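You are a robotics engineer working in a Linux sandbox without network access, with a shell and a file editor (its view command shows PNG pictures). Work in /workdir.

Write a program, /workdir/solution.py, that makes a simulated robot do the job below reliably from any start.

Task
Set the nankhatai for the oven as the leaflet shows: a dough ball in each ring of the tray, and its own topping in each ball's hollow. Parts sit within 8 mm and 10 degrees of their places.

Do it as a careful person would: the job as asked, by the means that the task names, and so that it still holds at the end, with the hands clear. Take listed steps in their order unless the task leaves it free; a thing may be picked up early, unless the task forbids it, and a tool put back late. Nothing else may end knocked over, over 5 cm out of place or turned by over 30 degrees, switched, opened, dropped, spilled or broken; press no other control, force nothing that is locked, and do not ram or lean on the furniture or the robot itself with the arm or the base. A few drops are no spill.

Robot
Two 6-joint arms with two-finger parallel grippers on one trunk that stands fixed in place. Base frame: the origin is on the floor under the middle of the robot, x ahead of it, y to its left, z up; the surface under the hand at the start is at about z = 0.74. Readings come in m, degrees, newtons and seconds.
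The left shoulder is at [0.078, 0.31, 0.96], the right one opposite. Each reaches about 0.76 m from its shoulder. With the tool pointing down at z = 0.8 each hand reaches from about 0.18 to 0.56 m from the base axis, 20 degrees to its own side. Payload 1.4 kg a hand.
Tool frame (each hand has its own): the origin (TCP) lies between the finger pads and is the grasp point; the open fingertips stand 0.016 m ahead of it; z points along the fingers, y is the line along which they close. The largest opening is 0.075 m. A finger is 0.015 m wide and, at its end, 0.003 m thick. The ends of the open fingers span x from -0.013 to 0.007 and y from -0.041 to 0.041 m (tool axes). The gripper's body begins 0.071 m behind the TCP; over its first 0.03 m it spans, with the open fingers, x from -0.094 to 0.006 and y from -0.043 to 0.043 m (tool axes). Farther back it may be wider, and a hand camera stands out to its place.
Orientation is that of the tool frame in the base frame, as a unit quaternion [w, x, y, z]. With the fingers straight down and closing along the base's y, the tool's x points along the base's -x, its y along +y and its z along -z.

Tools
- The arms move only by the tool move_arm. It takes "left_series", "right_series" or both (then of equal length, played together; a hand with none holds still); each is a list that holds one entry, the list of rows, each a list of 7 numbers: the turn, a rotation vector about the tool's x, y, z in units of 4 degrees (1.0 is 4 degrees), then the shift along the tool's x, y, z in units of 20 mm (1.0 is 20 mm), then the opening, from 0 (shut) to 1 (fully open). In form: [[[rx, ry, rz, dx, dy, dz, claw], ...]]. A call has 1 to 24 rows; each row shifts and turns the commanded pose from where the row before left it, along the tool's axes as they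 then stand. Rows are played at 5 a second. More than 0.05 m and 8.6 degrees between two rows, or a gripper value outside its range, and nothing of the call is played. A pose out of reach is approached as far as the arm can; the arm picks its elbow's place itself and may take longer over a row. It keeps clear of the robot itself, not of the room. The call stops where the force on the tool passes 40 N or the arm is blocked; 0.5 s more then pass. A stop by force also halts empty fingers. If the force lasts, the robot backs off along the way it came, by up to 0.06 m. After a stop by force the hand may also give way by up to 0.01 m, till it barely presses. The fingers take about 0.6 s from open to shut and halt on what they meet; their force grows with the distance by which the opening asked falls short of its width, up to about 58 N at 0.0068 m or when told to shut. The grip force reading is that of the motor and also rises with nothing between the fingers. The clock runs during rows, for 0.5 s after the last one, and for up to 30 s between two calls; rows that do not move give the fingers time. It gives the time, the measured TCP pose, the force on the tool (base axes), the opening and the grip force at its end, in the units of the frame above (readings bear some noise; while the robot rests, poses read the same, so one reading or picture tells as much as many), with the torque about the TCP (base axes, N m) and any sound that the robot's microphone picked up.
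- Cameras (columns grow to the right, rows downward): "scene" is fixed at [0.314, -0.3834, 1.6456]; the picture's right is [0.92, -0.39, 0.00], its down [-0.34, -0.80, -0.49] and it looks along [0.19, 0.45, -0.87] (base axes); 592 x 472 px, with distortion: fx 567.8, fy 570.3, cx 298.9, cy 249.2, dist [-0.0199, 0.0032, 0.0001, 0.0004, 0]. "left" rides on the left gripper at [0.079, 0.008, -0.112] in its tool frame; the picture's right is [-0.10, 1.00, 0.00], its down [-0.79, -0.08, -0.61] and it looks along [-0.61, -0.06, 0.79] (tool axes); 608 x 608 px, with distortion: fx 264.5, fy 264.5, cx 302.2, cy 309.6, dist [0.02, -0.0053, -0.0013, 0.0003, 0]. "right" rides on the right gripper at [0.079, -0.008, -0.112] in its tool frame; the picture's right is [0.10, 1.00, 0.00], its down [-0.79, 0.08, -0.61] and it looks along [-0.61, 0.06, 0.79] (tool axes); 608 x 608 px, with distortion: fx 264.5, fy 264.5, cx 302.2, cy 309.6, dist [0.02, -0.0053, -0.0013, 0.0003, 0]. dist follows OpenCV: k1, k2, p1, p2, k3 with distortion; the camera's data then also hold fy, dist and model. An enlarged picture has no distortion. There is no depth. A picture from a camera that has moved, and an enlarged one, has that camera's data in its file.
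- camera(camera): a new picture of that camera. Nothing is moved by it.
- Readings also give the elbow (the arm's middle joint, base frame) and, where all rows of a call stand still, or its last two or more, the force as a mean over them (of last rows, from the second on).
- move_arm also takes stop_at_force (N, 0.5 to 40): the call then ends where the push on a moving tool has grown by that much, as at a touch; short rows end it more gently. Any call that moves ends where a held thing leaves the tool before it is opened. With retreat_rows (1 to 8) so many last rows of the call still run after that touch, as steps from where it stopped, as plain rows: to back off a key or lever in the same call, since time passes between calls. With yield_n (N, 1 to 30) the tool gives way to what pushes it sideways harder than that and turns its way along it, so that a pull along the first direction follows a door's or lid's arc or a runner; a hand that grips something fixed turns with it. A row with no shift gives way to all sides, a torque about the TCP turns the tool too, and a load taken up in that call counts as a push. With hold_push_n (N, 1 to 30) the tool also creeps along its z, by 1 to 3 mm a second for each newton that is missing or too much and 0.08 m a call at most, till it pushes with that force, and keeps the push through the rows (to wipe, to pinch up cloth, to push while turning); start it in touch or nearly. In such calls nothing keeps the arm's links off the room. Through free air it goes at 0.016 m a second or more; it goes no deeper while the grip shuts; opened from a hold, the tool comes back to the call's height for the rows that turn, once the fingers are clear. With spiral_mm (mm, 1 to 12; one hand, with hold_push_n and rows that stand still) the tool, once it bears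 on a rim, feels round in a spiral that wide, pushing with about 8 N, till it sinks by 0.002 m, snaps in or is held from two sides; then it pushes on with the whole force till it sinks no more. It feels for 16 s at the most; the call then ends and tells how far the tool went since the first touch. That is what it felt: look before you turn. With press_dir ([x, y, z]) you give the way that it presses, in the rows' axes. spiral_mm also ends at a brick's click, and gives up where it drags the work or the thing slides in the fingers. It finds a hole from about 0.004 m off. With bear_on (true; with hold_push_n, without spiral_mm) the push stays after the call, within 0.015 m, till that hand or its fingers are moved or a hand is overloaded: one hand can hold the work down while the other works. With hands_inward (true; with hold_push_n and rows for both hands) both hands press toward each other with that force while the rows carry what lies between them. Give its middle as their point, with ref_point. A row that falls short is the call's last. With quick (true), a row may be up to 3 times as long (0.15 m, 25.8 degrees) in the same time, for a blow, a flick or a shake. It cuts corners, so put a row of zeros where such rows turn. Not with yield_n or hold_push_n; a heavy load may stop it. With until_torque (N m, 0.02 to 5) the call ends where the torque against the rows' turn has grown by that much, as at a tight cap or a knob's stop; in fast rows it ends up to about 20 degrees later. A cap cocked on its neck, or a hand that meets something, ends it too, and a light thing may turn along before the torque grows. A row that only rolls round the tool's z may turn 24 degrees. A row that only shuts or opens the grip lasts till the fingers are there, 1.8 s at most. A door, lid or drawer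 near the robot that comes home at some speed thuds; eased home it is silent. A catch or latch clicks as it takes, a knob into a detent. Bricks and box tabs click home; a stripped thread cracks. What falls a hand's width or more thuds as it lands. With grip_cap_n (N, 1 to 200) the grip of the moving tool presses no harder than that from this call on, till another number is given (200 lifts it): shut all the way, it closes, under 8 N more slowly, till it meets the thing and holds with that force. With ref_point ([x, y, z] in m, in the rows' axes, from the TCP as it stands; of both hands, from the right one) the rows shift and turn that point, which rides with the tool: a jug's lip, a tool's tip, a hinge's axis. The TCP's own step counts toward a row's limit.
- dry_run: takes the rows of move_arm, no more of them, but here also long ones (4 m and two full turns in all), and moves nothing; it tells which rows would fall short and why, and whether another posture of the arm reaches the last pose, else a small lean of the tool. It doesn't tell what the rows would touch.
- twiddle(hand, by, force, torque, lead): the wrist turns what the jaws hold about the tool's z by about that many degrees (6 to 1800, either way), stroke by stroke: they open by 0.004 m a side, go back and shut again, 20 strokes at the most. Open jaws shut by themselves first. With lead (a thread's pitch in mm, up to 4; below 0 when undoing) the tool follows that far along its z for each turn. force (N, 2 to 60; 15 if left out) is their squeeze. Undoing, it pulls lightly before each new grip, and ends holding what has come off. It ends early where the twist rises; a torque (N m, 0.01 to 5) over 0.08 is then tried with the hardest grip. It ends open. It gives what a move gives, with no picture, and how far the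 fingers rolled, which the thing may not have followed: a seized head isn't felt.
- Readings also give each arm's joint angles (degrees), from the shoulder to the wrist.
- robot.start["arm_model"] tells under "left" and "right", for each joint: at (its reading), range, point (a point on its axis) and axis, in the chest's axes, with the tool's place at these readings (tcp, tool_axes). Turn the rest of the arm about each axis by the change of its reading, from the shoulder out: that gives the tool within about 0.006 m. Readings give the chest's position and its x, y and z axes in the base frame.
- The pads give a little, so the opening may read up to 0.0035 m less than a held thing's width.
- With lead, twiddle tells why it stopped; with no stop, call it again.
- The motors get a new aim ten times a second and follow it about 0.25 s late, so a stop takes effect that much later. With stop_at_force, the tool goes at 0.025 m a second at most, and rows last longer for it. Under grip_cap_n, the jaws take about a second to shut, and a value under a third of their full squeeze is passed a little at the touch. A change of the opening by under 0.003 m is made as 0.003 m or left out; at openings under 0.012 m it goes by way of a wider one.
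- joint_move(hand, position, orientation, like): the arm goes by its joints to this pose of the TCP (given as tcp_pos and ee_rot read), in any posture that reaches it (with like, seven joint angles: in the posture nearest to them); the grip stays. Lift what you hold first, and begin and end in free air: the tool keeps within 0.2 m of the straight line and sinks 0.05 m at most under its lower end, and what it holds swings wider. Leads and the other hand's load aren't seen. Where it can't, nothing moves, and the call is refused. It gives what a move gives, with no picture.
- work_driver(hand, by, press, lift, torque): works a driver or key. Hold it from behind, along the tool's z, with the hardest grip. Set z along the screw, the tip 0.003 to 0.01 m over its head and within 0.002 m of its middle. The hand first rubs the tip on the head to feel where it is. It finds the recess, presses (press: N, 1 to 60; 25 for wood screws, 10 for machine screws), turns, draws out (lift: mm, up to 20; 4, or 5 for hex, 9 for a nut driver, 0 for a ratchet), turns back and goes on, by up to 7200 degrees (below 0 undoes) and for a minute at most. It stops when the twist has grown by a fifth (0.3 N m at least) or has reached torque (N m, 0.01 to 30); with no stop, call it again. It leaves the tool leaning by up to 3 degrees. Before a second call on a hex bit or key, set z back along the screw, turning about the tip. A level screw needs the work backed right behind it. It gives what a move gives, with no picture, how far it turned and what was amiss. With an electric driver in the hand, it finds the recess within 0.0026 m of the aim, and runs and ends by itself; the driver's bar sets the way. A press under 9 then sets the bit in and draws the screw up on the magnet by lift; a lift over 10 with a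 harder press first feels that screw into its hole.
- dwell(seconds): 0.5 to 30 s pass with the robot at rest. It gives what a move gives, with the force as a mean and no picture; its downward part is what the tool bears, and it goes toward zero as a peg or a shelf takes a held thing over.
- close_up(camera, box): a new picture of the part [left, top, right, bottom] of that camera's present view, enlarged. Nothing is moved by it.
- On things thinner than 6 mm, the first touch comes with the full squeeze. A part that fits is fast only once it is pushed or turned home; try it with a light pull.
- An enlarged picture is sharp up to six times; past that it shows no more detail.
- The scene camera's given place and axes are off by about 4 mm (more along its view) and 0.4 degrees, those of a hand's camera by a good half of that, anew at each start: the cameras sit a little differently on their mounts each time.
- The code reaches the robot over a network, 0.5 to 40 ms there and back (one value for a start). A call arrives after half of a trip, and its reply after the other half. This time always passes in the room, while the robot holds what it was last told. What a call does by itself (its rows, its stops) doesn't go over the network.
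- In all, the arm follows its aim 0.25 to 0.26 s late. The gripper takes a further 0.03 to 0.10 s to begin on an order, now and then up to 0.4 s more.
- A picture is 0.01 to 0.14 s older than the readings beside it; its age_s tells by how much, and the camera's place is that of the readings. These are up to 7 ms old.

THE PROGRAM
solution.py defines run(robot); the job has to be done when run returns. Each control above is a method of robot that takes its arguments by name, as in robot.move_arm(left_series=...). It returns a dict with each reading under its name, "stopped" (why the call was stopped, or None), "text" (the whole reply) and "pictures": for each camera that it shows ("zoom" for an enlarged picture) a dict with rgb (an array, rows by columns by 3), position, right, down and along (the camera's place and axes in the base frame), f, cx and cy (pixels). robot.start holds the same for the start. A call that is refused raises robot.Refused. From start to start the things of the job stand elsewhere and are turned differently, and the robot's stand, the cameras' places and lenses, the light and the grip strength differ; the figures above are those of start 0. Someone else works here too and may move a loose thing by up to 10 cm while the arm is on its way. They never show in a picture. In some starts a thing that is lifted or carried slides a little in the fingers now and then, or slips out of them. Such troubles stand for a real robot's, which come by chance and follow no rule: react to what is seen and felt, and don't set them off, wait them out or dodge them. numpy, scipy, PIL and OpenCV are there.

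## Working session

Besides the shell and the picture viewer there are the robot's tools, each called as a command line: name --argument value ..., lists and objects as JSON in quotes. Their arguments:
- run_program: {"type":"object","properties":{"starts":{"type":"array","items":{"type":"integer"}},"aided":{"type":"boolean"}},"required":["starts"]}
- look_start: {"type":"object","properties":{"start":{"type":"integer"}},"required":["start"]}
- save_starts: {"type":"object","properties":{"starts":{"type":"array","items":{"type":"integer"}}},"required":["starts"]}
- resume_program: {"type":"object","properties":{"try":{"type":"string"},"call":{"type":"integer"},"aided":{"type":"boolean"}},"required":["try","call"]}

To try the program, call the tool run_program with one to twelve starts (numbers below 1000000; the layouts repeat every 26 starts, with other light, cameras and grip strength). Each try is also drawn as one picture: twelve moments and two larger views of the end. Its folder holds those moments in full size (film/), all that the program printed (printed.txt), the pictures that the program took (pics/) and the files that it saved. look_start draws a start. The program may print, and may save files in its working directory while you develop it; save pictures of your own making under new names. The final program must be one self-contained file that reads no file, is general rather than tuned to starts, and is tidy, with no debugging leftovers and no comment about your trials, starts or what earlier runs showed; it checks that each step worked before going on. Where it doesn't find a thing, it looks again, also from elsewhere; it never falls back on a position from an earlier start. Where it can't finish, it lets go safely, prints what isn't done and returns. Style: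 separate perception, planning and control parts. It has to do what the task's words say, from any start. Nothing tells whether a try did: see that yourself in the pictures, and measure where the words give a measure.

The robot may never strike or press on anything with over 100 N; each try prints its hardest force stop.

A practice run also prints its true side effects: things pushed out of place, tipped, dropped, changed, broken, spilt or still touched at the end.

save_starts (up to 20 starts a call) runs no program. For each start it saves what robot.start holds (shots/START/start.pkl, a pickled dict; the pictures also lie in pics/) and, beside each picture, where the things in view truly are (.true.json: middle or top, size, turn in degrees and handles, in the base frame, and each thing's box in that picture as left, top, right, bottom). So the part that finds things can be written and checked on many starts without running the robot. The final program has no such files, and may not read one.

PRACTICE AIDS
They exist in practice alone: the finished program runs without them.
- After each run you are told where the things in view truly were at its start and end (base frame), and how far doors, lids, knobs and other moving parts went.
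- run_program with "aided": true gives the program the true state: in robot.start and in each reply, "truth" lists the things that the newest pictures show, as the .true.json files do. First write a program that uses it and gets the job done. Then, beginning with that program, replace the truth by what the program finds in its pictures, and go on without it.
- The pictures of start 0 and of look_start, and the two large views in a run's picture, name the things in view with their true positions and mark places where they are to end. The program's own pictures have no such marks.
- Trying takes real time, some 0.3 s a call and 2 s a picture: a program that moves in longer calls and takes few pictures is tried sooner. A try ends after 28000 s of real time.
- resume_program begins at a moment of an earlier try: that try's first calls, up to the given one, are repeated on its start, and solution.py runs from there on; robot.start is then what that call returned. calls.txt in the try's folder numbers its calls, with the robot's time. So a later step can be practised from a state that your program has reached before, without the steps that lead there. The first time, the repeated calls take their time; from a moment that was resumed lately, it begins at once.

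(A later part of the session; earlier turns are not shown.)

```bash
cd /workdir && cat dev/trace.py && cat src/f_plan.py
```

```text
# ---- development tracing (never part of the final file)
import pickle, time, traceback
np.set_printoptions(precision=1, suppress=True, linewidth=220, floatmode='fixed', sign=' ')
LOG = dict(outl=[], views=[], cal={}, snaps=[])
CAP = [4200]
class Tap:
    def __init__(s, robot): s.r = robot; s.start = robot.start; s.Refused = robot.Refused; s.last = robot.start; s.n = 0; s.truth = []; s.pic = None; s.clock = 0; s.k = 0; s.t0 = time.time()
    def __getattr__(s, n):
        def f(**k):
            if time.time() - s.t0 > CAP[0]: raise TimeoutError('dev cap')
            s.last = getattr(s.r, n)(**k); s.n += 1; s.clock = s.last.get('clock', s.clock)
            if n == 'move_arm': s.mv = s.last
            if n in ('camera', 'close_up'): s.truth = s.last.get('truth') or []; s.pic = list(s.last['pictures'].values())[0]; s.k += 1
            if s.last.get('stopped'): P('slip stop' if 'left the tool' in s.last['stopped'] else 'STOPPED ' + s.last['stopped'][:120])
            for line in s.last.get('text', '').split('\n'):
                if 'sound' in line.lower() or 'thud' in line.lower(): P('SOUND', line)
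            return s.last
        return f
TAP = None
OUT = open('trace.txt', 'w')
def P(*a): print(f'[{TAP.n} {TAP.clock:.0f}s]', *a, flush=True, file=OUT)
def desc(T): return 'y%.0f p%.0f r%.0f' % (wrap(bearing(T[:3, 1]) - np.pi / 2) / DEG, np.arctan2(-T[2, 0], -T[2, 2]) / DEG, np.arcsin(T[2, 1]) / DEG)
def pdesc(T): return '%s t%.0f yaw%.0f' % (T[:3, 3] * 1000, tilt(T) / DEG, bearing(T[:3, 0]) / DEG)
OFF = [np.eye(4)]
def vs_truth(kind, pose):
    m = [t for t in TAP.truth if kind in t['name']]
    if not m: return ''
    pose = OFF[0] @ pose
    t = min(m, key=lambda t: length(pose[:3, 3] - t['centre']))
    return '| err %s true t%d dyaw %.0f' % ((pose[:3, 3] - t['centre']) * 1000, t['tilt'], 0 if SHAPES[kind].is_round else wrap(bearing(pose[:3, 0]) - t['yaw'] * DEG) / DEG)
def hook(owner, name):
    old = getattr(owner, name) if isinstance(owner, type) else owner[name]
    def deco(f):
        def new(*a, **k): return f(old, *a, **k)
        if isinstance(owner, type): setattr(owner, name, staticmethod(new) if isinstance(owner.__dict__[name], staticmethod) else new)
        else: owner[name] = new
    return deco
G = globals()
def meta(p): return {k: v for k, v in p.items() if k != 'rgb'}
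def dump(): pickle.dump(LOG, open('log.pkl', 'wb'))
@hook(Scout, 'locate_tray')
def _(old, s):
    T = old(s); tt = [t for t in TAP.truth if 'tray' in t['name']]
    if tt: OFF[0] = tray_pose(*tt[0]['centre'][:2], tt[0]['yaw'] * DEG) @ inverse(T)
    P('tray', pdesc(T)); LOG['off'] = OFF[0]; return T
@hook(ArmModel, 'learn')
def _(old, m, joints, play, camera, cov):
    tip = inverse(m.mount)[:3, 3]; m.errs = getattr(m, 'errs', []) + [length(apply(m.camera_pose(joints, play), tip) - apply(camera, tip)) * 1000]
    old(m, joints, play, camera, cov)
@hook(Scout, 'calibrate')
def _(old, s, arm, tray):
    old(s, arm, tray); P('calibrated', arm.side, np.array(arm.model.errs), 'cast', arm.cast * 100)
    LOG['cal'][arm.side] = dict(err=arm.model._errors, cast=arm.cast, sight=arm.model.sightings)
@hook(Scout, 'survey')
def _(old, s, tray, wide=False):
    old(s, tray, wide); w = s.world
    P('survey', wide, [np.round(b[1] * 1000).tolist() for b in w.boards], ' '.join('%s(%.0f,%.0f)%.2f' % (p.kind[:4], *p.centre[:2] * 1000, p.score) for p in w.parts))
    LOG['table'] = (w.tray, w.boards, np.packbits(w.clutter))
@hook(Arm, 'view')
def _(old, a):
    v = old(a); LOG['views'].append(dict(n=TAP.n, k=TAP.k, side=a.side, pose=v.picture.pose, opening=a.opening, load=a.load, meta=meta(TAP.pic))); return v
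@hook(World, 'observe')
def _(old, w, *views):
    before = list(w.parts); old(w, *views)
    d = lambda p: '%s(%.0f,%.0f,%.0f)%.2f' % (p.kind[:4], *p.centre * 1000, p.score)
    gone, new = [d(p) for p in before if p not in w.parts], [d(p) for p in w.parts if p not in before]
    if before and (gone or new): P('  observe: gone', gone, 'new', new)
@hook(Arm, 'outline')
def _(old, arm, kind, centre):
    o = old(arm, kind, centre)
    LOG['outl'].append(dict(n=TAP.n, k=TAP.k, side=arm.side, kind=kind, guess=centre.copy(), pose=arm.camera_pose, tool=arm.pose, opening=arm.opening, held=len(arm.load) > 0, meta=meta(TAP.pic), truth=TAP.truth, ok=o is not None))
    if o is None: P('   no outline', kind, centre * 1000)
    return o
FITS = []
@hook(G, 'fit_part')
def _(old, shape, outlines, guess):
    f = old(shape, outlines, guess); FITS.append('%s%.0f' % ('' if f.matches else 'BAD', min(f.lead, 99)))
    LOG['outl'][-1].setdefault('fits', []).append(dict(guess=guess, pose=f.pose, matches=f.matches, count=len(outlines))); return f
@hook(G, 'refit_part')
def _(old, shape, outline, guess, doubt):
    T = old(shape, outline, guess, doubt); FITS.append('BAD' if T is None else 'ok')
    LOG['outl'][-1].setdefault('fits', []).append(dict(guess=guess, doubt=doubt, pose=guess if T is None else T, matches=T is not None, count=1)); return T
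def fits():
    s = ','.join(FITS); FITS.clear(); return s
@hook(Scout, 'inspect')
def _(old, s, part):
    old(s, part)
    if part in s.world.parts:
        pl = s.world.places(part.kind); near = min(pl.values(), key=lambda T: length(T[:3, 3] - part.centre), default=None)
        extra = '' if near is None or length(near[:3, 3] - part.centre) > 0.02 else 'PLACE off %s turn %.1f ring %s' % ((part.centre - near[:3, 3]) * 1000, lies_differently(part.shape, part.pose, near) / DEG, s.world.ring_of(part))
        P('inspect', part.kind, pdesc(part.pose), fits(), vs_truth(part.kind, part.pose), extra)
    else: P('inspect', part.kind, part.centre * 1000, 'MIRAGE' if part in s.world.mirages else 'GONE', fits(), vs_truth(part.kind, part.pose))
@hook(Scout, 'remeasure')
def _(old, s, arm, part):
    T = old(s, arm, part); P('  remeasure', part.kind, 'CHANGED' if T is None else (T[:3, 3] - part.centre) * 1000, fits(), vs_truth(part.kind, part.pose if T is None else T)); return T
@hook(G, 'plan_move')
def _(old, models, world, part, places, rng):
    LOG['snaps'].append(dict(n=TAP.n, part=world.parts.index(part), parts=[dict(vars(p)) for p in world.parts])); dump()
    t0 = time.process_time(); mv = old(models, world, part, places, rng)
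    if mv is None: P('PLAN NONE', part.kind)
    else: P('PLAN', part.kind, mv.side, 'w%.1f gap%.1f' % (mv.grasp.widths * 1000, (mv.grasp.openings - mv.grasp.widths) * 500), desc(part.pose @ mv.grasp.holds), 'r%.2f' % mv.grasp.risks, '-> ring', mv.ring, pdesc(mv.setting), desc(mv.release), 'drop %.1f' % (1000 * (mv.release - mv.setting @ mv.grasp.holds)[2, 3]), 'risk %.2f' % mv.risk, '%.1fs' % (time.process_time() - t0))
    return mv
@hook(G, 'plan_freeing')
def _(old, models, world, part, rng):
    mv = old(models, world, part, rng)
    P('FREEING', mv and (mv.side, 'w%.1f' % (mv.grasp.widths * 1000), desc(part.pose @ mv.grasp.holds), 'r%.2f' % mv.grasp.risks, pdesc(mv.setting), 'risk %.2f' % mv.risk)); return mv
@hook(Arm, '_send')
def _(old, a, aims):
    j0 = a.joints; stop = old(a, aims)
    if stop and 'fell' in stop: P('STOPPED fell short', a.side, 'from', j0 / DEG, 'at', a.joints / DEG, 'aims', np.array(aims)[::max(1, len(aims) // 3)] / DEG, aims[-1] / DEG)
    return stop
@hook(Arm, 'settle')
def _(old, a, goal, *b):
    n = TAP.n; ok = old(a, goal, *b)
    P('  settle', ok, 'calls', TAP.n - n, 'miss', (apply(a.pose, FINGERTIP) - apply(goal, FINGERTIP)) * 1000, 'rot', rotation_between(goal, a.pose) / DEG, 'elbow %.0f' % (a.joints[2] / DEG), 'F', TAP.mv[a.side + '_wrist_force']); return ok
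@hook(Arm, 'set_opening')
def _(old, a, w):
    n, c = TAP.n, TAP.clock; old(a, w); P('  opening %.1f -> %.1f' % (w * 1000, a.opening * 1000), 'calls', TAP.n - n, '%.1fs' % (TAP.clock - c), 'grip', TAP.mv[a.side + '_grip_force'])
@hook(Transfer, 'measure_hold')
def _(old, t, *spread):
    before = t.held_pose(); r = old(t, *spread); d = difference(before, t.held_pose())
    P('  hold' if r else '  hold LOST', d[:3] * 1000, d[3:] / DEG, fits(), 'w%.1f/%.1fN' % (t.arm.opening * 1000, TAP.mv[t.arm.side + '_grip_force']), 't%.0f' % (tilt(t.held_pose()) / DEG), vs_truth(t.part.kind, t.held_pose())); return r
@hook(G, 'adapt_move')
def _(old, model, world, part, move, rng):
    new = old(model, world, part, move, rng)
    if not new or new.ring != move.ring or length(new.setting[:3, 3] - move.setting[:3, 3]) > 0.01: P('  ADAPT', move.ring, '->', new and (new.ring, pdesc(new.setting)))
    return new
@hook(G, 'plan_twist')
def _(old, models, world, ball, nut, angle, rng):
    mv = old(models, world, ball, nut, angle, rng); P('TWIST %.0f' % (angle / DEG), mv and (mv.side, desc(ball.pose @ mv.grasp.holds), desc(mv.release), 'risk %.2f' % mv.risk)); return mv
@hook(Job, 'clear_away')
def _(old, j, part): P('CLEAR', part.kind, part.centre * 1000, part.exact); return old(j, part)
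@hook(Scout, 'review')
def _(old, s): P('REVIEW'); return old(s)
@hook(G, 'is_same_tray')
def _(old, a, b):
    ok = old(a, b); LOG.setdefault('trays', []).append((TAP.n, difference(b, a)))
    if not ok: P('TRAY MOVED', difference(b, a)[:2] * 1000, difference(b, a)[5] / DEG)
    return ok
@hook(Transfer, 'run')
def _(old, t):
    ok = old(t)
    if not ok: P('TRANSFER FAILED')
    return ok
_run = run
def run(robot):
    global TAP
    TAP = Tap(robot); t0 = time.time()
    try: _run(TAP)
    except TimeoutError: print('dev cap')
    except Exception: print(traceback.format_exc()[-900:])
    P('real %.0fs cpu %.0fs' % (time.time() - t0, time.process_time())); dump()

# ======================================================================================
# Planning
# ======================================================================================

# A finger's outline in the tool's x and z, from the camera side round its end to the far side.
FINGER_OUTLINE = MM * np.array([
    [7, -60], [7, -40], [7, -25], [7, -12], [7, -4], [7, 2], [7, 6], [7, 10], [6.5, 13], [5.5, 16], [2.7, 16],
    [0, 16], [-2.7, 16], [-5.5, 16], [-8, 13.7], [-10.5, 11.3], [-13, 9], [-15.5, 5.5], [-18, 2], [-22, -5],
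    [-24.5, -9.5], [-27, -14], [-30.5, -20], [-34, -26], [-38.5, -34], [-43, -42], [-54, -60]])
HAND_BODY = np.vstack([
    np.column_stack(combinations(np.linspace(-0.094, 0.006, 6), np.linspace(-0.045, 0.045, 5), [-0.071])),
    np.column_stack(combinations([-0.1, 0.012], [-0.05, 0.0, 0.05], [-0.105])),
    np.column_stack(combinations([0.03, 0.06, 0.08, 0.1], [-0.024, 0.0, 0.024], [-0.1])),
    np.column_stack(combinations([0.1], [-0.024, 0.0, 0.024], [-0.125])),
    np.column_stack(combinations([-0.11, 0.02], [-0.065, 0.065], [-0.19]))])
GLIMPSE_CLEARANCE, TRAVEL_CLEARANCE = 16 * MM, 12 * MM


def finger_points(*openings):
    """Points on both faces of both fingers at these openings (numbers or arrays), in the tool's frame."""
    x, z = FINGER_OUTLINE.T
    thickness = np.interp(z, MM * np.array([-70, 0, 16]), MM * np.array([8, 5.5, 3]))
    faces = [side * (np.asarray(opening)[..., None] / 2 + face * thickness)
             for opening in openings for side in (-1, 1) for face in (0, 1)]
    return np.concatenate([np.stack(np.broadcast_arrays(x, y, z), -1) for y in faces], -2)


def hand_points(opening, load=NO_LOAD):
    return np.vstack([finger_points(opening), HAND_BODY, load])


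def in_workspace(poses):
    """Whether the hand stays clear of the trunk, of the leaflet behind the tray and of what lies beside the table."""
    x, y, z = np.moveaxis(apply(poses, HAND_BODY), -1, 0)
    return ((x < MOST_X - 5 * MM + 0.25 * (z - TABLE_Z)) & (x > LEAST_X) & (y > -0.46)).all(-1)


def travel_effort(model, joints, poses):
    return abs(model.joints_for(poses) - joints).max(-1)


def viewpoints(model, target, distances, terrain, rng, load=NO_LOAD, count=5000):
    """Poses that the arm can safely take with a target in plain view of its camera."""
    azimuth = bearing(target - model.foot)
    rotations = hand_rotation(azimuth + DEG * np.clip(rng.normal(0, 50, count), -105, 105),
                              DEG * rng.uniform(-28, 44, count), DEG * rng.uniform(-15, 15, count))
    rays = turn(1, -DEG * rng.uniform(2, 36, count)) @ turn(0, DEG * rng.normal(0, 15, count)) @ UP
    seen = model.mount[:3, 3] + rays * rng.uniform(*distances, (count, 1))
    poses = frame(rotations, target - (rotations @ seen[..., None])[..., 0])
    poses = poses[(model.reach_margin(poses) > 4 * DEG) & in_workspace(poses)]
    return poses[terrain.clearance(poses, hand_points(OPEN, load), 15 * MM) > GLIMPSE_CLEARANCE]


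def share_in_sight(model, poses, centre, radius, opening=OPEN, load=NO_LOAD):
    """The share of a level circle that the camera sees from each pose."""
    spokes = heading(np.linspace(0, 2 * np.pi, 16, endpoint=False))
    circle = centre + radius * np.vstack([spokes, spokes[::2] / 2])
    return in_sight(model.mount, apply(inverse(poses), circle), opening, load).mean(-1)


def plan_overview(model, joints, centre, radius, terrain, rng, opening=OPEN, load=NO_LOAD):
    """A pose from which the camera looks down on a patch of the table, or None."""
    poses = viewpoints(model, centre, (max(0.15, 1.4 * radius), 0.45), terrain, rng, load)
    if not len(poses):
        return None
    way = apply(poses, model.mount[:3, 3]) - centre
    merit = (6 * share_in_sight(model, poses, centre, radius, opening, load) + 2 * unit(way)[:, 2] - 2 * length(way)
             - 0.15 * travel_effort(model, joints, poses))
    return poses[merit.argmax()]


def plan_close_look(model, joints, part, earlier, world, rng):
    """A pose for a close look at a part, from another side than the earlier directions, or None."""
    target = part.centre
    poses = viewpoints(model, target, (0.12, 0.27), world.terrain(), rng)
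    eyes = apply(poses, model.mount[:3, 3])
    good = (share_in_sight(model, poses, target, 0.028) == 1) & world.terrain(part).is_visible(part, eyes)
    if not good.any():
        return None
    poses, way = poses[good], eyes[good] - target
    if earlier:
        novelty = np.minimum(np.arccos(np.clip(unit(way) @ np.array(earlier).T, -1, 1)).min(1), 60 * DEG)
    else:
        novelty = np.minimum(np.arcsin(unit(way)[:, 2]), 70 * DEG)
    return poses[(novelty - 2.5 * length(way) - 0.2 * travel_effort(model, joints, poses)).argmax()]


def plan_calibration_view(model, joints, tray, terrain, rng, count=6000):
    """A working posture unlike those sighted so far from which the camera sees most of the rings, or None."""
    tips = np.column_stack([rng.uniform(0.27, 0.64, count), -model.sign * rng.uniform(-0.15, 0.55, count),
                            rng.uniform(0.81, 0.88, count) + (0.04 if len(model.sightings) < 2 else 0)])
    rotations = hand_rotation(bearing(tips - model.foot) + DEG * np.clip(rng.normal(0, 50, count), -100, 100),
                              DEG * rng.uniform(-25, 42, count), DEG * rng.uniform(-12, 12, count))
    poses = frame(rotations, tips - rotations @ FINGERTIP)
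    poses = poses[(model.reach_margin(poses) > DEG * (20 if len(model.sightings) < 3 else 6)) & in_workspace(poses)]
    poses = poses[terrain.clearance(poses, hand_points(OPEN), 15 * MM) > GLIMPSE_CLEARANCE]
    rings = apply(tray, RINGS)
    way = apply(poses, model.mount[:3, 3])[:, None] - rings
    sharp = way[..., 2] / length(way) ** 2 > 1.25
    seen = (in_sight(model.mount, apply(inverse(poses), rings)) & sharp).sum(1)
    poses = poses[seen >= min(seen.max(initial=0), 8 if len(model.sightings) < 2 else 5)]
    if not len(poses):
        return None
    done = np.array([sighting[0] for sighting in model.sightings] or [joints])
    novelty = length((model.joints_for(poses)[:, None] - done) * [2, 1, 1, 1, 1, 0.5]).min(1)
    return poses[(np.minimum(novelty, 1.5) - 0.15 * travel_effort(model, joints, poses)).argmax()]


def eased(steps):
    """Shares of a way, from the first step to the last, that start and end gently."""
    share = np.arange(1, steps + 1) / steps
    return 0.3 * share + 0.7 * share * share * (3 - 2 * share)


def plan_travel(model, start, goal, terrain, points, detour):
    """Joints along a way between two poses that keeps `points` of the tool's frame off the terrain and the trunk."""
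    first, last = model.joints_for(start), model.joints_for(goal)
    extent = difference(start, goal)
    steps = int(np.ceil(max(2, length(extent[:3]) / 0.026, length(extent[3:]) / (5 * DEG), abs(last - first).max() / (5.5 * DEG))))
    poses = model.tool_pose(first + (last - first) * eased(steps)[:, None], 0.0)
    nearest = apply(poses, HAND_BODY)[..., 0].min(1)
    needs = np.zeros((steps, 3))
    needs[:, 0] = min(LEAST_X, nearest[0], nearest[-1]) - nearest + 0.03 * detour
    needs[:, 2] = TRAVEL_CLEARANCE - terrain.clearance(poses, points, 15 * MM) + 0.03 * detour
    apart = abs(np.arange(steps)[:, None] - np.arange(steps))
    offsets = np.maximum((needs - 5 * MM * np.maximum(apart - 1, 0)[..., None]).max(1), 0)
    return model.joints_for(np.concatenate([shifted(poses, offsets), goal[None]]))


def plan_glide(model, start, goal, play, stride=6 * MM):
    """Joints along the straight way between two poses."""
    extent = difference(start, goal)
    steps = int(np.ceil(max(1, length(extent[:3]) / stride, length(extent[3:]) / (2 * DEG))))
    return model.joints_for(np.array([nudged(start, share * extent) for share in eased(steps)]), play)
```

```bash
cd /workdir && cat src/f_plan2.py src/e_world.py
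```

```text
# ---- Taking a part and setting it down ----------------------------------------------
# Choices are compared by their risk: a sum of penalties for everything that leaves little room for error.

TIP_CLEARANCE, DROP = 1.2 * MM, 0.8 * MM        # how far fingers and a part that is let go stay over what is below
RELEASE_GAP = 3.5 * MM      # by how much each finger opens to let go
PITCHES = (-46 * DEG, 51 * DEG)
MOST_TWIST = 60 * DEG
STEP_RISK = 0.25            # of every further move


@dataclass
class Grasps:
    """Ways to pinch one part; indexing gives some of them, or one."""

    holds: np.ndarray       # the tool's pose in the part's frame
    widths: np.ndarray
    openings: np.ndarray    # with which the fingers come down
    risks: np.ndarray

    def __getitem__(self, index):
        return Grasps(self.holds[index], self.widths[index], self.openings[index], self.risks[index])

    def __len__(self):
        return len(self.risks)


@dataclass
class Move:
    """One arm takes a part with a grasp and lets it go over a setting, the pose in which it meets its support."""

    side: str
    grasp: Grasps
    setting: np.ndarray
    release: np.ndarray     # the tool's pose
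    risk: float
    ring: int = None        # if the setting is the part's final place


def pad_depth(points):
    """How far points of the tool's frame lie inside the outline of the fingers."""
    hull = cv2.convexHull((FINGER_OUTLINE / MM).astype(np.float32))[:, 0] * MM
    inward = unit(np.roll(hull, -1, 0) - hull)[:, ::-1] * [-1, 1]
    return (points[..., [0, 2]] @ inward.T - (hull * inward).sum(1)).min(-1)


def closing_room(tools, widths, gaps, terrain):
    """How far the fingers may sink and still close freely; a ledge that they could catch on counts as higher."""
    sweep = [apply(tools, finger_points(widths + share * gaps)) for share in (2, 1, 0)]
    floors = np.array([terrain.height(points, MM) for points in sweep])
    floors += np.clip(floors - floors[0], 0, TIP_CLEARANCE)
    return (np.array(sweep)[..., 2] - floors).min((0, 2))


def reach_risk(model, poses):
    """Infinite out of reach; high where the stretched arm lands less surely, or the camera gets a flat view."""
    margin, elbow = model.reach_margin(poses), model.backward(poses)[..., 2]
    risk = (0.4 * np.exp((LEAST_ELBOW - elbow) / (12 * DEG)) + 0.1 * np.exp(-abs(margin) / (3 * DEG))
            + np.where(poses[..., 2, 0] < 0, 0.2, 0.1) * poses[..., 2, 0] ** 2)
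    return np.where(margin > 0, risk, np.inf)


def room_risk(poses, fingers, terrain):
    """Infinite where the hand would touch something, and high where it comes close."""
    body, crowding = terrain.clearance(poses, HAND_BODY, 12 * MM), -terrain.clearance(poses, fingers, 4 * MM)
    risk = 0.2 * np.exp(-np.maximum(body, 0) / (4 * MM)) + 0.15 * np.clip(crowding / (5 * MM), 0, 1)
    return np.where((body > 2 * MM) & in_workspace(poses), risk, np.inf)


def propose_grasps(shape, pose, others, rng, count=8000, grip_axes=None):
    """Ways to pinch a part that lies at a pose on the terrain `others`, whichever arm may reach them."""
    axes, slacks, axis_risks = map(np.array, zip(*(grip_axes or shape.grip_axes)))
    choice, off = rng.integers(len(axes), size=count), rng.normal(0, 0.5, (count, 3)) * rng.random((count, 1)) ** 2
    lines = (pose[:3, :3] @ spin(off * slacks[choice, None]) @ axes[choice, :, None])[..., 0]
    choice, off, lines = (each[abs(lines[:, 2]) < 0.75] for each in (choice, off, lines * rng.choice([-1, 1], (count, 1))))
    count = len(choice)
    rotations = hand_rotation(bearing(lines) - np.pi / 2, rng.uniform(*PITCHES, count), np.arcsin(lines[:, 2]))

    reach = np.stack([-axes, axes], 1) @ shape.corners.T
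    touch = np.exp((reach - reach.max(-1, keepdims=True)) / (0.2 * MM))
    contacts = touch @ shape.corners / touch.sum(-1, keepdims=True)
    skews = length(np.cross(unit(contacts[:, 1] - contacts[:, 0]), axes))[choice]
    contacts, widths = apply(pose, contacts)[choice], reach.max(-1).sum(1)[choice]
    gaps = rng.choice([3, 4.5, 6, 6, 9], count) * MM
    pads = np.column_stack([rng.uniform(-4, 3, count), np.zeros(count), rng.uniform(9, 12, count)]) * MM
    tools = frame(rotations, contacts.mean(1) - (rotations @ pads[..., None])[..., 0])

    whole, fingers = Terrain(others.heights), finger_points(widths + 2 * gaps)
    whole.add(apply(pose, shape.skin))
    room = np.minimum(whole.clearance(tools, fingers, 1.5 * MM), closing_room(tools, widths, gaps, others))
    tools = shifted(tools, np.maximum(TIP_CLEARANCE - room, 0)[:, None] * UP)
    depth = pad_depth(apply(inverse(tools), contacts)).min(1)
    risks = (axis_risks[choice] + 2 * skews ** 2 + 0.3 * length(off) ** 2 + 0.5 * lines[:, 2] ** 2
             + 0.4 * np.exp(-gaps / (3 * MM)) + 0.5 * np.exp(-np.maximum(depth, -5 * MM) / (1.5 * MM))
             + room_risk(tools, fingers, others))
    return Grasps(inverse(pose) @ tools, widths, widths + 2 * gaps, risks)[risks < 2]


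def within_reach(model, grasps, pose, most=900):
    """Those grasps that an arm reaches when the part lies at this pose."""
    risks = grasps.risks + reach_risk(model, pose @ grasps.holds)
    return replace(grasps, risks=risks)[np.nonzero(risks < 2)[0][:most]]


def rate_releases(model, shape, terrain, grasps, settings, extra, most=4000):
    """For pairs of grasp and setting: the tool's poses for letting go, and the risks of taking and letting go."""
    tools = settings @ grasps.holds
    risks = grasps.risks + extra + reach_risk(model, tools) + 0.3 * tools[:, 2, 1] ** 2
    risks[tools[:, 2, 2] > -np.cos(55 * DEG)] = np.inf
    order = np.argsort(risks)
    risks[order[most:]] = np.inf
    best = order[:most][np.isfinite(risks[order[:most]])]
    fingers = finger_points(grasps.widths[best], grasps.widths[best] + 2 * RELEASE_GAP)
    lift = np.maximum(TIP_CLEARANCE - terrain.clearance(tools[best], fingers, MM),
                      DROP - terrain.clearance(settings[best], shape.dots))
    tools[best] = shifted(tools[best], lift[:, None] * UP)
    risks[best] += np.where(lift < 7.5 * MM, 0.2 * (lift / (4 * MM)) ** 2, np.inf) + room_risk(tools[best], fingers, terrain)
    return tools, risks


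def best_move(model, shape, terrain, grasps, settings, extra):
    """The least risky of some pairs of grasp and setting, or None."""
    tools, risks = rate_releases(model, shape, terrain, grasps, settings, extra)
    if not np.isfinite(risks).any():
        return None
    best = risks.argmin()
    return Move(model.side, grasps[best], settings[best], tools[best], risks[best])


def least_risky(moves):
    return min((move for move in moves if move), key=lambda move: move.risk, default=None)


def variants(setting, spins, leans, rng):
    """A setting under several turns about the vertical and with slight leans, and what those leans add to the risk."""
    lean = rng.normal(0, 4 * DEG, (leans, len(spins), 3)) * [1, 1, 0] * (np.arange(leans) > 0)[:, None, None]
    rotations = (spin(lean) @ turn(2, spins) @ setting[:3, :3]).reshape(-1, 3, 3)
    return frame(rotations, setting[:3, 3]), 0.1 * (length(lean).ravel() / (5 * DEG)) ** 2


def place_variants(shape, place, rng):
    return variants(place, *((np.arange(24) * np.pi / 12, 2) if shape.is_round else (np.zeros(1), 12)), rng)


def pairs(grasps, settings, extra):
    """Every grasp with every setting."""
    first, second = combinations(np.arange(len(grasps)), np.arange(len(settings)))
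    return grasps[first], settings[second], extra[second]


def plan_placing(model, shape, grasps, places, terrain, rng):
    """The best move straight to one of the final places, or None."""
    moves = []
    for ring, place in places.items():
        move = best_move(model, shape, terrain, *pairs(grasps, *place_variants(shape, place, rng)))
        if move:
            move.ring = ring
            moves.append(move)
    return least_risky(moves)


def onward_risks(models, shape, settings, places, terrain, rng):
    """For upright settings on open ground: the least risk with which some arm takes the part on to a final place."""
    risks = np.full(len(settings), 3.0)
    flat = Terrain(TABLE_Z)
    upright = frame(position=[0.4, 0.0, TABLE_Z + shape.height / 2])
    grasps = propose_grasps(shape, upright, flat, rng, 2000)
    for model in models:
        best = np.full(len(grasps), np.inf)
        for place in places.values():
            finals = (place[None], np.zeros(1)) if shape.is_round else place_variants(shape, place, rng)
            rated = rate_releases(model, shape, terrain, *pairs(grasps, *finals))[1]
            best = np.minimum(best, rated.reshape(len(grasps), -1).min(1))
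        chosen = np.argsort(best + 0.2 * rng.random(len(best)))[:120]
        risks = np.minimum(risks, (best[chosen] + reach_risk(model, settings[:, None] @ grasps.holds[chosen])).min(1))
    return risks


def plan_relay(model, shape, grasps, settings, onward, terrain, rng):
    """The best move to one of some upright settings, each with the risk of going on from there; or None."""
    chosen = grasps[np.argsort(grasps.risks + 0.3 * rng.random(len(grasps)))[:250]]
    return best_move(model, shape, terrain, *pairs(chosen, settings, onward + STEP_RISK))


@cache
def resting_tilts(shape):
    """Directions in a part's frame, and the tilt at which it is likely to rest when let go with each pointing up."""
    count = 2500
    ups = turn(2, 2.39996 * np.arange(count)) @ turn(1, np.arccos(np.linspace(1, -1, count))) @ UP
    nearest = cKDTree(ups).query(ups, 19)[1]
    heights = -(ups @ (shape.corners - shape.centre_of_mass).T).min(1)
    lower = nearest[np.arange(count), heights[nearest[:, :7]].argmin(1)]
    for _ in range(6):
        lower = lower[lower]
    return ups, np.arccos(ups[lower, 2])[nearest].mean(1)


def plan_righting(model, shape, grasps, spots, terrain, rng, count=30000):
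    """The move to a free spot after which a part lies as nearly upright as one grasp allows, or None."""
    if not len(grasps) or not len(spots):
        return None
    held, spots = grasps[rng.integers(len(grasps), size=count)], spots[rng.integers(len(spots), size=count)]
    yaws = rng.uniform(-np.pi, np.pi, count)
    rotations = hand_rotation(yaws, rng.uniform(*PITCHES, count), rng.normal(0, 10 * DEG, count)) @ inverse(held.holds)[:, :3, :3]
    settings = frame(rotations, spots - (rotations[:, 2] @ shape.corners.T).min(1)[:, None] * UP)
    ups, tilts = resting_tilts(shape)
    left = 0.8 * tilts[cKDTree(ups).query(rotations[:, 2])[1]] + 0.2 * tilt(settings)
    # A part that is not upright yet should lie where the hand can take it again at either end of its swing.
    swings = hand_rotation(yaws[:, None], np.array(PITCHES) * 0.9)
    stuck = (model.reach_margin(frame(swings, spots[:, None] - swings @ FINGERTIP)) < 0).any(1) & (left > 25 * DEG)
    return best_move(model, shape, terrain, held, settings, left / (30 * DEG) + 0.4 * stuck + 2 * STEP_RISK + 1)


def plan_move(models, world, part, places, rng):
    """The next move for a part: to one of its places, or else to a spot from which it gets there better. Or None."""
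    shape, terrain, spots = part.shape, world.terrain(part), world.free_spots(part)
    proposed = propose_grasps(shape, part.pose, terrain, rng)
    options = [(model, within_reach(model, proposed, part.pose)) for model in models]
    options = [(model, grasps) for model, grasps in options if len(grasps)]
    move = least_risky(plan_placing(model, shape, grasps, places, terrain, rng) for model, grasps in options)
    if not len(spots) or (move and move.risk < 2.5 * STEP_RISK):
        return move
    near = spots[np.argsort(length(spots - part.centre) + 0.3 * rng.random(len(spots)))[:14]]
    settings = frame(turn(2, np.arange(24)[:, None] * np.pi / 12), near + shape.height / 2 * UP).reshape(-1, 4, 4)
    onward = onward_risks(models, shape, settings, places, terrain, rng) if places else np.zeros(len(settings))
    move = least_risky([move] + [plan_relay(model, shape, grasps, settings, onward, terrain, rng) for model, grasps in options])
    if move and tilt(part.pose) < 15 * DEG:
        return move
    return least_risky([move] + [plan_righting(model, shape, grasps, spots, terrain, rng) for model, grasps in options])


def plan_freeing(models, world, part, rng):
    """A short move that takes a hemmed-in part to open ground as it lies, pinched along any level line. Or None."""
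    shape, terrain, spots = part.shape, world.terrain(part), world.free_spots(part)
    if not len(spots) or world.is_open(part.centre[None], part)[0]:
        return None
    lines = heading(np.linspace(0, np.pi, 36, endpoint=False)) @ part.pose[:3, :3]
    axes = [(line, 0.0, max(risk * (axis @ line) ** 8 for axis, _, risk in shape.grip_axes)) for line in lines]
    proposed = propose_grasps(shape, part.pose, terrain, rng, grip_axes=axes)
    near = spots[np.argsort(length(spots - part.centre))[:6]] - (shape.corners @ part.pose[2, :3]).min() * UP
    settings = frame(turn(2, DEG * np.array([[-25], [0], [25]])) @ part.pose[:3, :3], near).reshape(-1, 4, 4)
    extra = 2 * length(settings[:, :3, 3] - part.centre)
    return least_risky(best_move(model, shape, terrain, *pairs(within_reach(model, proposed, part.pose), settings, extra))
                       for model in models)


def plan_twist(models, world, ball, nut, angle, rng):
    """The move that turns a ball where it lies, with a nut on it, by as much of an angle as an arm can. Or None."""
    terrain, shares = world.terrain(ball, nut), np.array([1, 0.75, 0.5, 0.3])
    proposed = propose_grasps(BALL, ball.pose, terrain, rng)
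    settings = frame(turn(2, np.clip(angle, -MOST_TWIST, MOST_TWIST) * shares) @ ball.pose[:3, :3], ball.centre)
    return least_risky(best_move(model, BALL, terrain, *pairs(within_reach(model, proposed, ball.pose), settings, 1 - shares))
                       for model in models)


def wanted_twist(tray, ball, nut):
    """The turn of its ball that sets a nut right, or else lays it across the row, where the hand takes it best."""
    off = bearing(tray[:3, 0]) - bearing(nut.pose[:3, 0])
    if ROWS[ball.kind] == ROWS[nut.kind] and tilt(nut.pose) < 6 * DEG and length((nut.centre - ball.centre)[:2]) < 5 * MM:
        return wrap(off)
    across = wrap(off + np.pi / 2, np.pi)
    return across if abs(across) > 20 * DEG else 0.0


def adapt_move(model, world, part, move, rng):
    """A move adapted to the latest grasp and table; to a free spot if its aim no longer works. Or None."""
    shape, terrain, held = part.shape, world.terrain(), move.grasp[None]
    if move.ring is None:
        aim, spins = move.setting, DEG * np.arange(-6, 7, 3)
    else:
        aim, spins = world.open_places(part.kind).get(move.ring), np.zeros(1)
        if aim is not None and shape.is_round:
            aim, spins = frame(turn(2, bearing(move.setting[:3, 0])), aim[:3, 3]), DEG * np.arange(-180, 180, 5)
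    if aim is not None:
        settings, extra = variants(aim, spins, 30, rng)
        adapted = best_move(model, shape, terrain, *pairs(held, settings, extra + 0.2 * np.tile(abs(spins), 30)))
        if adapted:
            return replace(adapted, ring=move.ring)
    return plan_righting(model, shape, held, world.free_spots(), terrain, rng)


def hover_over(pose, terrain, points):
    """The pose raised so far that the hand can travel from or to it."""
    return shifted(pose, max(TRAVEL_CLEARANCE - terrain.clearance(pose, points, 15 * MM), 8 * MM) * UP)


# ---- What is known of the table -----------------------------------------------------

class Terrain:
    """How high things stand over each place of the table."""

    def __init__(self, heights):
        self.heights = np.full(TABLE.shape, heights, np.float32)
        self._widened = {}

    def add(self, points):
        """Raises the terrain to a dense cloud of points."""
        np.maximum.at(self.heights, TABLE.cells(points), points[..., 2].astype(np.float32))
        self._widened = {}

    def height(self, points, margin=0.0):
        """The greatest height within `margin` of each point."""
        if margin not in self._widened:
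            self._widened[margin] = cv2.dilate(self.heights, disc(margin / TABLE.cell))
        return self._widened[margin][TABLE.cells(points)]

    def clearance(self, poses, points, margin=0.0):
        """How far each pose may sink before one of its points comes within `margin` of something."""
        placed = apply(poses, points)
        return (placed[..., 2] - self.height(placed, margin)).min(-1)

    def is_visible(self, part, eyes):
        """Whether nothing stands between a part and each of the eyes."""
        rays = part.centre + unit(eyes - part.centre)[..., None, :] * (part.shape.radius + MM * np.arange(5, 80, 3))[:, None]
        return (rays[..., 2] - self.height(rays, 6 * MM) > 3 * MM).all(-1)

    def meet(self, eye, point, above):
        """Where the ray from an eye through a point comes down to this height over the terrain."""
        ray = at_height(eye, point, np.arange(CLUTTER_Z, TABLE_Z, -0.5 * MM)[:, None])
        return ray[np.argmax(ray[:, 2] - self.height(ray) <= above)]


@dataclass(eq=False)
class Part:
    kind: str
    pose: np.ndarray
    score: float = 1.0      # how clearly it showed
    exact: bool = False     # measured from close by; else only its place is known, to some millimetres
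    tries: int = 0          # how often it has been the one to move
    failures: int = 0       # how often in a row its move has failed

    @property
    def shape(self):
        return SHAPES[self.kind]

    @property
    def centre(self):
        return self.pose[:3, 3]

    def surface(self):
        if self.exact:
            return apply(self.pose, self.shape.skin)
        return self.centre + BALL.skin * (np.array([self.shape.radius] * 2 + [0.6 * self.shape.height]) + 2 * MM) / BALL.skin.max(0)


class World:
    """The tray, the boards and the parts, as last seen."""

    def __init__(self):
        self.tray = self.boards = self.clutter = self.ground = None
        self.parts = []
        self.mirages = []       # what looked like a part from afar, but not from close by

    def arrange(self, tray, boards, clutter):
        self.tray, self.boards, self.clutter = tray, boards, clutter
        points, heights = TABLE.points(TABLE_Z), np.where(clutter, CLUTTER_Z, TABLE_Z)
        for pose, size, z in [(*board, BOARD_Z) for board in boards] + [(tray, TRAY_SIZE, RIM_Z), (tray, LINER_SIZE, LINER_Z)]:
            heights[inside_plate(pose, size, points) > 0] = z
        self.ground = Terrain(heights)
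        self.parts = [part for part in self.parts if part.exact or not clutter[TABLE.cells(part.centre)]]

    def terrain(self, *without):
        doubtful = [mirage for mirage in self.mirages if mirage.shape is BALL]
        return self._terrain(part for part in self.parts + doubtful if part not in without)

    def support(self, shape):
        """What a part of this shape may rest on."""
        return self.ground if shape is BALL else self._terrain(part for part in self.parts if part.shape is BALL)

    def _terrain(self, parts):
        terrain = Terrain(self.ground.heights)
        for part in parts:
            terrain.add(part.surface())
        return terrain

    def observe(self, *views):
        """Forgets the parts that are gone from their places and takes in those that are new."""
        for view in views:
            for parts in (self.parts, self.mirages):
                parts[:] = [part for part in parts if not (
                    view.lacks(part.kind, part.pose) and self.terrain(part).is_visible(part, view.eye))]
        seen = [(*candidate, view.eye) for view in views for candidate in spot_parts(view, self.tray)]
        for score, kind, point, eye in sorted(seen, key=lambda each: (SHAPES[each[1]] is not BALL, -each[0])):
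            known = self.parts + [mirage for mirage in self.mirages if mirage.kind == kind]
            if not self.clutter[TABLE.cells(point)] and not any(self._explains(part, kind, eye, point) for part in known):
                centre = self.support(SHAPES[kind]).meet(eye, point, SHAPES[kind].height / 2)
                self.parts.append(Part(kind, frame(position=centre), score))

    @staticmethod
    def _explains(part, kind, eye, point):
        """Whether what looked like a part of this kind along a ray is only this part, or its edge."""
        off = length(np.cross(part.centre - eye, unit(point - eye)))
        if part.shape is BALL and SHAPES[kind] is not BALL:
            return off < BALL.radius + 2 * MM and (kind in same_colour(part.kind) or off > 11 * MM)
        return off < part.shape.radius + 2 * MM and (part.shape is BALL or SHAPES[kind] is not BALL)

    def floats(self, part, pose):
        """Whether a part at this pose would hang far above everything known."""
        return self.terrain(part).clearance(pose, part.shape.dots, 5 * MM) > 12 * MM

    def blends_in(self, kind, centre, eye):
        """Whether a part at this place shows from an eye in front of another of its colour."""
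        def cone(shape, point):
            return unit(point - eye), shape.radius / length(point - eye)

        way, spread = cone(SHAPES[kind], centre)
        others = (cone(part.shape, part.centre) for part in self.parts if part.kind in same_colour(kind))
        return any(length(way - other_way) < spread + other_spread for other_way, other_spread in others)

    def record(self, part, pose, eye):
        """Takes in a part's measured pose, moved along the ray from an eye until it rests; level if it lies flat."""
        support, ray = self.support(part.shape), unit(pose[:3, 3] - eye)
        level = frame(turn(2, bearing(pose[:3, 0])), pose[:3, 3])
        for choice in [level, pose] if tilt(pose) < 12 * DEG else [pose]:
            gap = support.clearance(choice, part.shape.dots)
            if abs(gap) < (1.5 if choice is level else 2.5) * MM:
                pose = shifted(choice, gap * ray / max(-ray[2], 0.5) * [1, 1, 0] - gap * UP)
                break
        part.pose, part.exact = pose, True
        self.parts = [other for other in self.parts
                      if other is not part and length(other.centre - part.centre) > 7 * MM] + [part]

    def ball_in(self, ring):
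        """The measured ball that lies in a ring of the tray, or None."""
        centre = apply(self.tray, RINGS[ring])
        return next((part for part in self.parts
                     if part.shape is BALL and part.exact and length((part.centre - centre)[:2]) < 12 * MM), None)

    def places(self, kind):
        """The poses in which the parts of a kind are to end, by ring; toppings have none until their balls are there."""
        shape, places = SHAPES[kind], {}
        for ring in 3 * ROWS[kind] + np.arange(3):
            ball = self.ball_in(ring)
            if shape is BALL or (ball and ROWS[ball.kind] == ROWS[kind]):
                floor = apply(self.tray, RINGS[ring]) if shape is BALL else apply(ball.pose, HOLLOW_FLOOR)
                places[ring] = frame(self.tray[:3, :3], floor + shape.height / 2 * UP)
        return places

    def ring_of(self, part):
        """The ring in which a part sits as it should, well within the limits, or None."""
        most_shift = (0.55 if part.shape is BALL and not self.riders(part) else 0.8) * MOST_SHIFT
        for ring, place in self.places(part.kind).items():
            shifts = length(part.centre - place[:3, 3]), length((part.centre - apply(self.tray, RINGS[ring]))[:2])
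            if part.exact and max(shifts) < most_shift and lies_differently(part.shape, part.pose, place) < 0.8 * MOST_TURN:
                return ring
        return None

    def open_places(self, kind):
        taken = {self.ring_of(part) for part in self.parts if part.kind == kind}
        return {ring: place for ring, place in self.places(kind).items() if ring not in taken}

    def carrier(self, part):
        """The ball in a ring of the tray on which a topping lies, or None."""
        return next((ball for ball in map(self.ball_in, range(len(RINGS))) if ball and part in self.riders(ball)), None)

    def riders(self, ball):
        """The toppings that lie on a ball."""
        return [part for part in self.parts if ball.shape is BALL and part.shape is not BALL
                and length((ball.centre - part.centre)[:2]) < 15 * MM and part.centre[2] > ball.centre[2]]

    def crowding(self, part, point, gap):
        """The loose parts that would be within a gap of this one if it lay at a point, nearest first."""
        gaps = {other: length((other.centre - point)[:2]) - other.shape.radius - part.shape.radius for other in self.parts
                if other is not part and other.centre[2] > point[2] - part.shape.height / 2 - 4 * MM}
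        return [other for other in sorted(gaps, key=gaps.get) if gaps[other] < gap and self.ring_of(other) is None]

    def is_open(self, points, *without):
        """For places on the table or a board: whether the ground is level and bare all round them."""
        floor = self.ground.height(points)
        around = points[:, None] + np.vstack([radius * heading(np.arange(20) * np.pi / 10) for radius in (0, 0.018, 0.034)])
        return ((self.terrain(*without).height(around, 12 * MM).max(1) < floor + MM)
                & (self.ground.height(around).min(1) > floor - MM)
                & (inside_plate(self.tray, TRAY_SIZE, points) < 0) & (floor < RIM_Z))

    def free_spots(self, *without):
        """Points in easy reach round which there is room to set a part down."""
        spots = np.column_stack(combinations(np.arange(0.3, 0.55, 0.03), np.arange(-0.33, 0.55, 0.03), [0.0]))
        spots[:, 2] = self.ground.height(spots)
        return spots[self.is_open(spots, *without)]
```

```bash
cd /workdir && cat dev/exp_short.py; cat dev/show.sh dev/brief.sh; cat /tmp/ed.py; ls; ls runs | tail -30
```

```text
def rows_to(arm, aims):
    rows, pose = [], arm.model.forward(arm.aim)
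    for goal in arm.model.forward(np.array(aims)):
        extent = difference(pose, goal); shift, twist = extent.reshape(2, 3) @ pose[:3, :3]
        rows.append([*map(float, twist / ROW_TURN), *map(float, shift / ROW_SHIFT), 1.0]); pose = goal
    return rows
def run(robot):
    global TAP
    TAP = Tap(robot); sc = Scout(TAP); sc.park(); L, R = sc.arms['left'], sc.arms['right']; rng = sc.rng; res = []
    def dry(arm, q):
        path = arm.aim + (q - arm.aim) * np.linspace(0, 1, 21)[1:, None]
        return TAP.dry_run(**{arm.side + '_series': [rows_to(arm, path)]})['text']
    for e in (24, 22, 21, 20, 19, 18, 16): P('elbow', e, dry(L, DEG * np.array([0, 60, e, 80, 90, 0.]))[:110])
    for j, v in ((3, 88), (3, 90), (3, 92), (5, 118), (5, 120), (5, 122), (2, 150), (2, 155)):
        q = DEG * np.array([0, 10 if j == 2 else 30, 60, 20, 90, 0.]); q[j] = v * DEG; P('joint', j, v, dry(L, q)[:110])
    for arm in (L, R):
        m = arm.model; n = 200000
        tips = np.column_stack([rng.uniform(0.2, 0.6, n), rng.uniform(-0.45, 0.6, n), 0.745 + 0.25 * rng.random(n) ** 3])
        rot = hand_rotation(rng.uniform(-np.pi, np.pi, n), rng.uniform(*PITCHES, n), rng.normal(0, 12 * DEG, n))
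        T = frame(rot, tips - rot @ FINGERTIP); T = T[(m.reach_margin(T) > 0) & in_workspace(T)]; Q = m.backward(T)
        for lo, hi, k in ((-100, 45, 120), (45, 60, 200), (60, 100, 120)):
            for q in Q[(Q[:, 0] > lo * DEG) & (Q[:, 0] < hi * DEG)][:k]: res.append((arm.side, q, dry(arm, q)))
    pickle.dump(res, open('res.pkl', 'wb'))
#!/bin/bash
# show.sh RUN from to [width]
awk -v a=$2 -v b=$3 '$2 ~ /s]$/ {n=substr($1,2)+0; if (n>=a && n<=b) print}' /workdir/runs/$1/trace.txt | sed 's/  */ /g; s/\[ /[/g; s/^\[\([0-9]*\) [0-9]*s\]/\1/' | cut -c1-${4:-150}
#!/bin/bash
# only the unusual lines of a trace, with the plan before them
grep -nE 'PLAN NONE|FAILED|STOPPED|SOUND|MIRAGE|GONE|CHANGED|ADAPT|BAD|no outline|settle False|survey|tray|ring None$|real|TWIST|CLEAR|TRAY|LOST|REVIEW|calls ([6-9]|[0-9][0-9])' /workdir/runs/$1/trace.txt | sed 's/  */ /g' | cut -c1-${2:-170}
def sub(path, old, new, count=1):
    s = open(path).read()
    assert s.count(old) >= 1, (path, old[:60])
    open(path, 'w').write(s.replace(old, new) if count == 0 else s.replace(old, new, count))
def between(path, first, last, new):
    s = open(path).read()
    i = s.index(first); j = len(s) if last is None else s.index(last, i)
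    open(path, 'w').write(s[:i] + new + s[j:])
__pycache__
build.sh
dev
mont.py
pics
runs
shots
solution.py
src
src_bak_021
src_bak_024
src_bak_026
start0
stats.py
viz
021_start18
021_start2
021_start6
022_start6
023_start0
023_start1
023_start11
023_start18
023_start2
023_start3
023_start6
023_start7
024_start0
024_start18
024_start2
024_start6
025_start7
026_start1
026_start11
026_start13
026_start14
026_start19
026_start23
026_start3
026_start6
026_start7
026_start8
027_start1
028_start1
029_start1
```

```bash
cd /workdir && cat runs/028_start1/trace.txt | cut -c1-420 | head -40; ls dev
```

```text
[5 15s] A at [ 49.9  57.3  63.0  51.7  97.1 -79.9] aim [ 50.0  58.0  62.0  52.0  97.0 -80.0] off [-0.3  2.5  1.6] {'stopped': None, 'clock': 15.1, "left joints allow a turn about the tool's z of": [30.0, -200.0]} ["left joints allow a turn about the tool's z of: [30.0, -200.0]"]
[6 18s] B blocked at [ 64.2  62.3  54.0  56.1  97.0 -89.0] aim [ 70.0  64.0  52.0  57.0  97.3 -93.0] off [ 44.7  30.7   5.6] {'stopped': None, 'clock': 17.5, 'left hand out of reach, approached as far as the arm can': 'row 9 (row 9: the arm would meet the other arm; short by 0.004 m and 1.0 degrees)', "left joints allow a turn about the tool's z of": [20.0, 0.0]} ['left hand out of reach, approached as far as the arm
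[7 19s] still at [ 64.2  62.2  54.0  56.1  97.0 -89.0] aim [ 70.0  64.0  52.0  57.0  97.3 -93.0] off [ 44.6  30.5   5.8] {'stopped': None, 'clock': 18.6, "left joints allow a turn about the tool's z of": [20.0, 0.0]} ["left joints allow a turn about the tool's z of: [20.0, 0.0]"]
[8 22s] back to A at [ 44.7  55.5  68.8  48.7  96.9 -76.8] aim [ 50.0  58.0  62.0  52.0  97.0 -80.0] off [17.0 48.8 -8.9] {'stopped': None, 'clock': 22.1, "left joints allow a turn about the tool's z of": [40.0, -200.0]} ["left joints allow a turn about the tool's z of: [40.0, -200.0]"]
[9 23s] still at [ 44.7  55.5  68.8  48.7  96.9 -76.8] aim [ 50.0  58.0  62.0  52.0  97.0 -80.0] off [17.0 48.8 -8.9] {'stopped': None, 'clock': 23.2, "left joints allow a turn about the tool's z of": [40.0, -200.0]} ["left joints allow a turn about the tool's z of: [40.0, -200.0]"]
[10 24s] JOINT MOVE 0.8000000000000007 at [ 49.8  56.9  61.9  51.8  96.9 -79.8] aim [ 50.0  58.0  62.0  52.0  97.0 -80.0] None []
[11 25s] still at [ 49.9  57.0  61.9  51.8  96.9 -79.8] aim [ 50.0  58.0  62.0  52.0  97.0 -80.0] off [ 3.0 -2.2  9.0] {'stopped': None, 'clock': 25.1, "left joints allow a turn about the tool's z of": [30.0, -200.0]} ["left joints allow a turn about the tool's z of: [30.0, -200.0]"]
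[12 30s] C at [10.0 58.8 37.5 73.0 90.1 -0.4] aim [ 10.0  60.0  36.0  74.0  90.0   0.0] off [ 0.5  0.6  3.7] {'stopped': None, 'clock': 30.2, "left joints allow a turn about the tool's z of": [120.0, -120.0]} ["left joints allow a turn about the tool's z of: [120.0, -120.0]"]
[13 31s] FAR [10.0 66.5 20.8 74.0 90.1 -0.4] [0.5915, 0.207, 0.8948] ['left hand out of reach, approached as far as the arm can: row 2 (row 2: joint 4 at its end (1 is at the shoulder); short by 0.01 m and 0.0 degrees)', "left joints allow a turn about the tool's z of: [10.0, -10.0]"] ['stopped', 'text', 'clock', 'left hand out of reach, approached as far as the arm can', "left joints allow a turn about the tool's z 
[14 34s] BACK [10.0 39.7 76.6 54.9 90.1 -0.2] [0.4818, 0.2262, 0.8645] [ 549.4  213.7  881.7]
[15 35s] JOINT MOVE 1.1000000000000014 at [10.0 58.8 36.9 72.9 90.1 -0.2] aim [ 10.0  60.0  36.0  74.0  90.0   0.0] None []
[16 36s] still at [10.0 58.6 37.2 73.5 90.1 -0.2] aim [ 10.0  60.0  36.0  74.0  90.0   0.0] off [-0.1  0.5  6.2] {'stopped': None, 'clock': 36.2, "left joints allow a turn about the tool's z of": [120.0, -120.0]} ["left joints allow a turn about the tool's z of: [120.0, -120.0]"]
[17 37s] JOINT MOVE 0.6999999999999957 at [10.0 58.7 36.8 73.5 90.1 -0.2] aim [ 10.0  60.0  36.0  74.0  90.0   0.0] None []
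[18 42s] A at [ 50.1  59.0  61.8  52.2  96.8 -79.3] aim [ 50.0  58.0  62.0  52.0  97.0 -80.0] off [-2.8  1.6 -7.9] {'stopped': None, 'clock': 42.0, "left joints allow a turn about the tool's z of": [30.0, -200.0]} ["left joints allow a turn about the tool's z of: [30.0, -200.0]"]
ak.py
brief.sh
cal1.pkl
cal10.pkl
cal2.pkl
calb1.pkl
calb18.pkl
col1.py
col2.py
common.py
data.py
exp1.py
exp10.py
exp11.py
exp2.py
exp3.py
exp4.py
exp5.py
exp6.py
exp7.py
exp8.py
exp9.py
exp_grip.py
exp_short.py
fine.py
fit1.py
fit2.py
fit3.py
fit4.py
fit5.py
fit6.py
fitshape.py
fric.py
kin.py
lin.pkl
look3.py
outl.py
pnp.py
reach.py
runlog.py
show.sh
t5.py
t5b.py
t5c.py
t_body.py
t_cher.py
t_dry.py
t_fit.py
t_grip.py
t_grips.py
t_grips2.py
t_grips3.py
t_grips4.py
t_grips5.py
t_grips6.py
t_hold.py
t_hold2.py
t_moves.py
t_outl.py
t_over.py
t_plan.py
t_refit.py
t_rings.py
t_short.py
t_sight.py
t_snap.py
t_spot.py
t_spot2.py
t_steps.py
t_surv.py
t_tmp.py
t_trayv.py
t_truth.py
terrain_old.txt
tips.py
tips2.py
tr_all.py
trace.py
traced.pkl
traygeo.py
util.py
v1.py
v2.py
v3.py
v4.py
v5.py
v6.py
```

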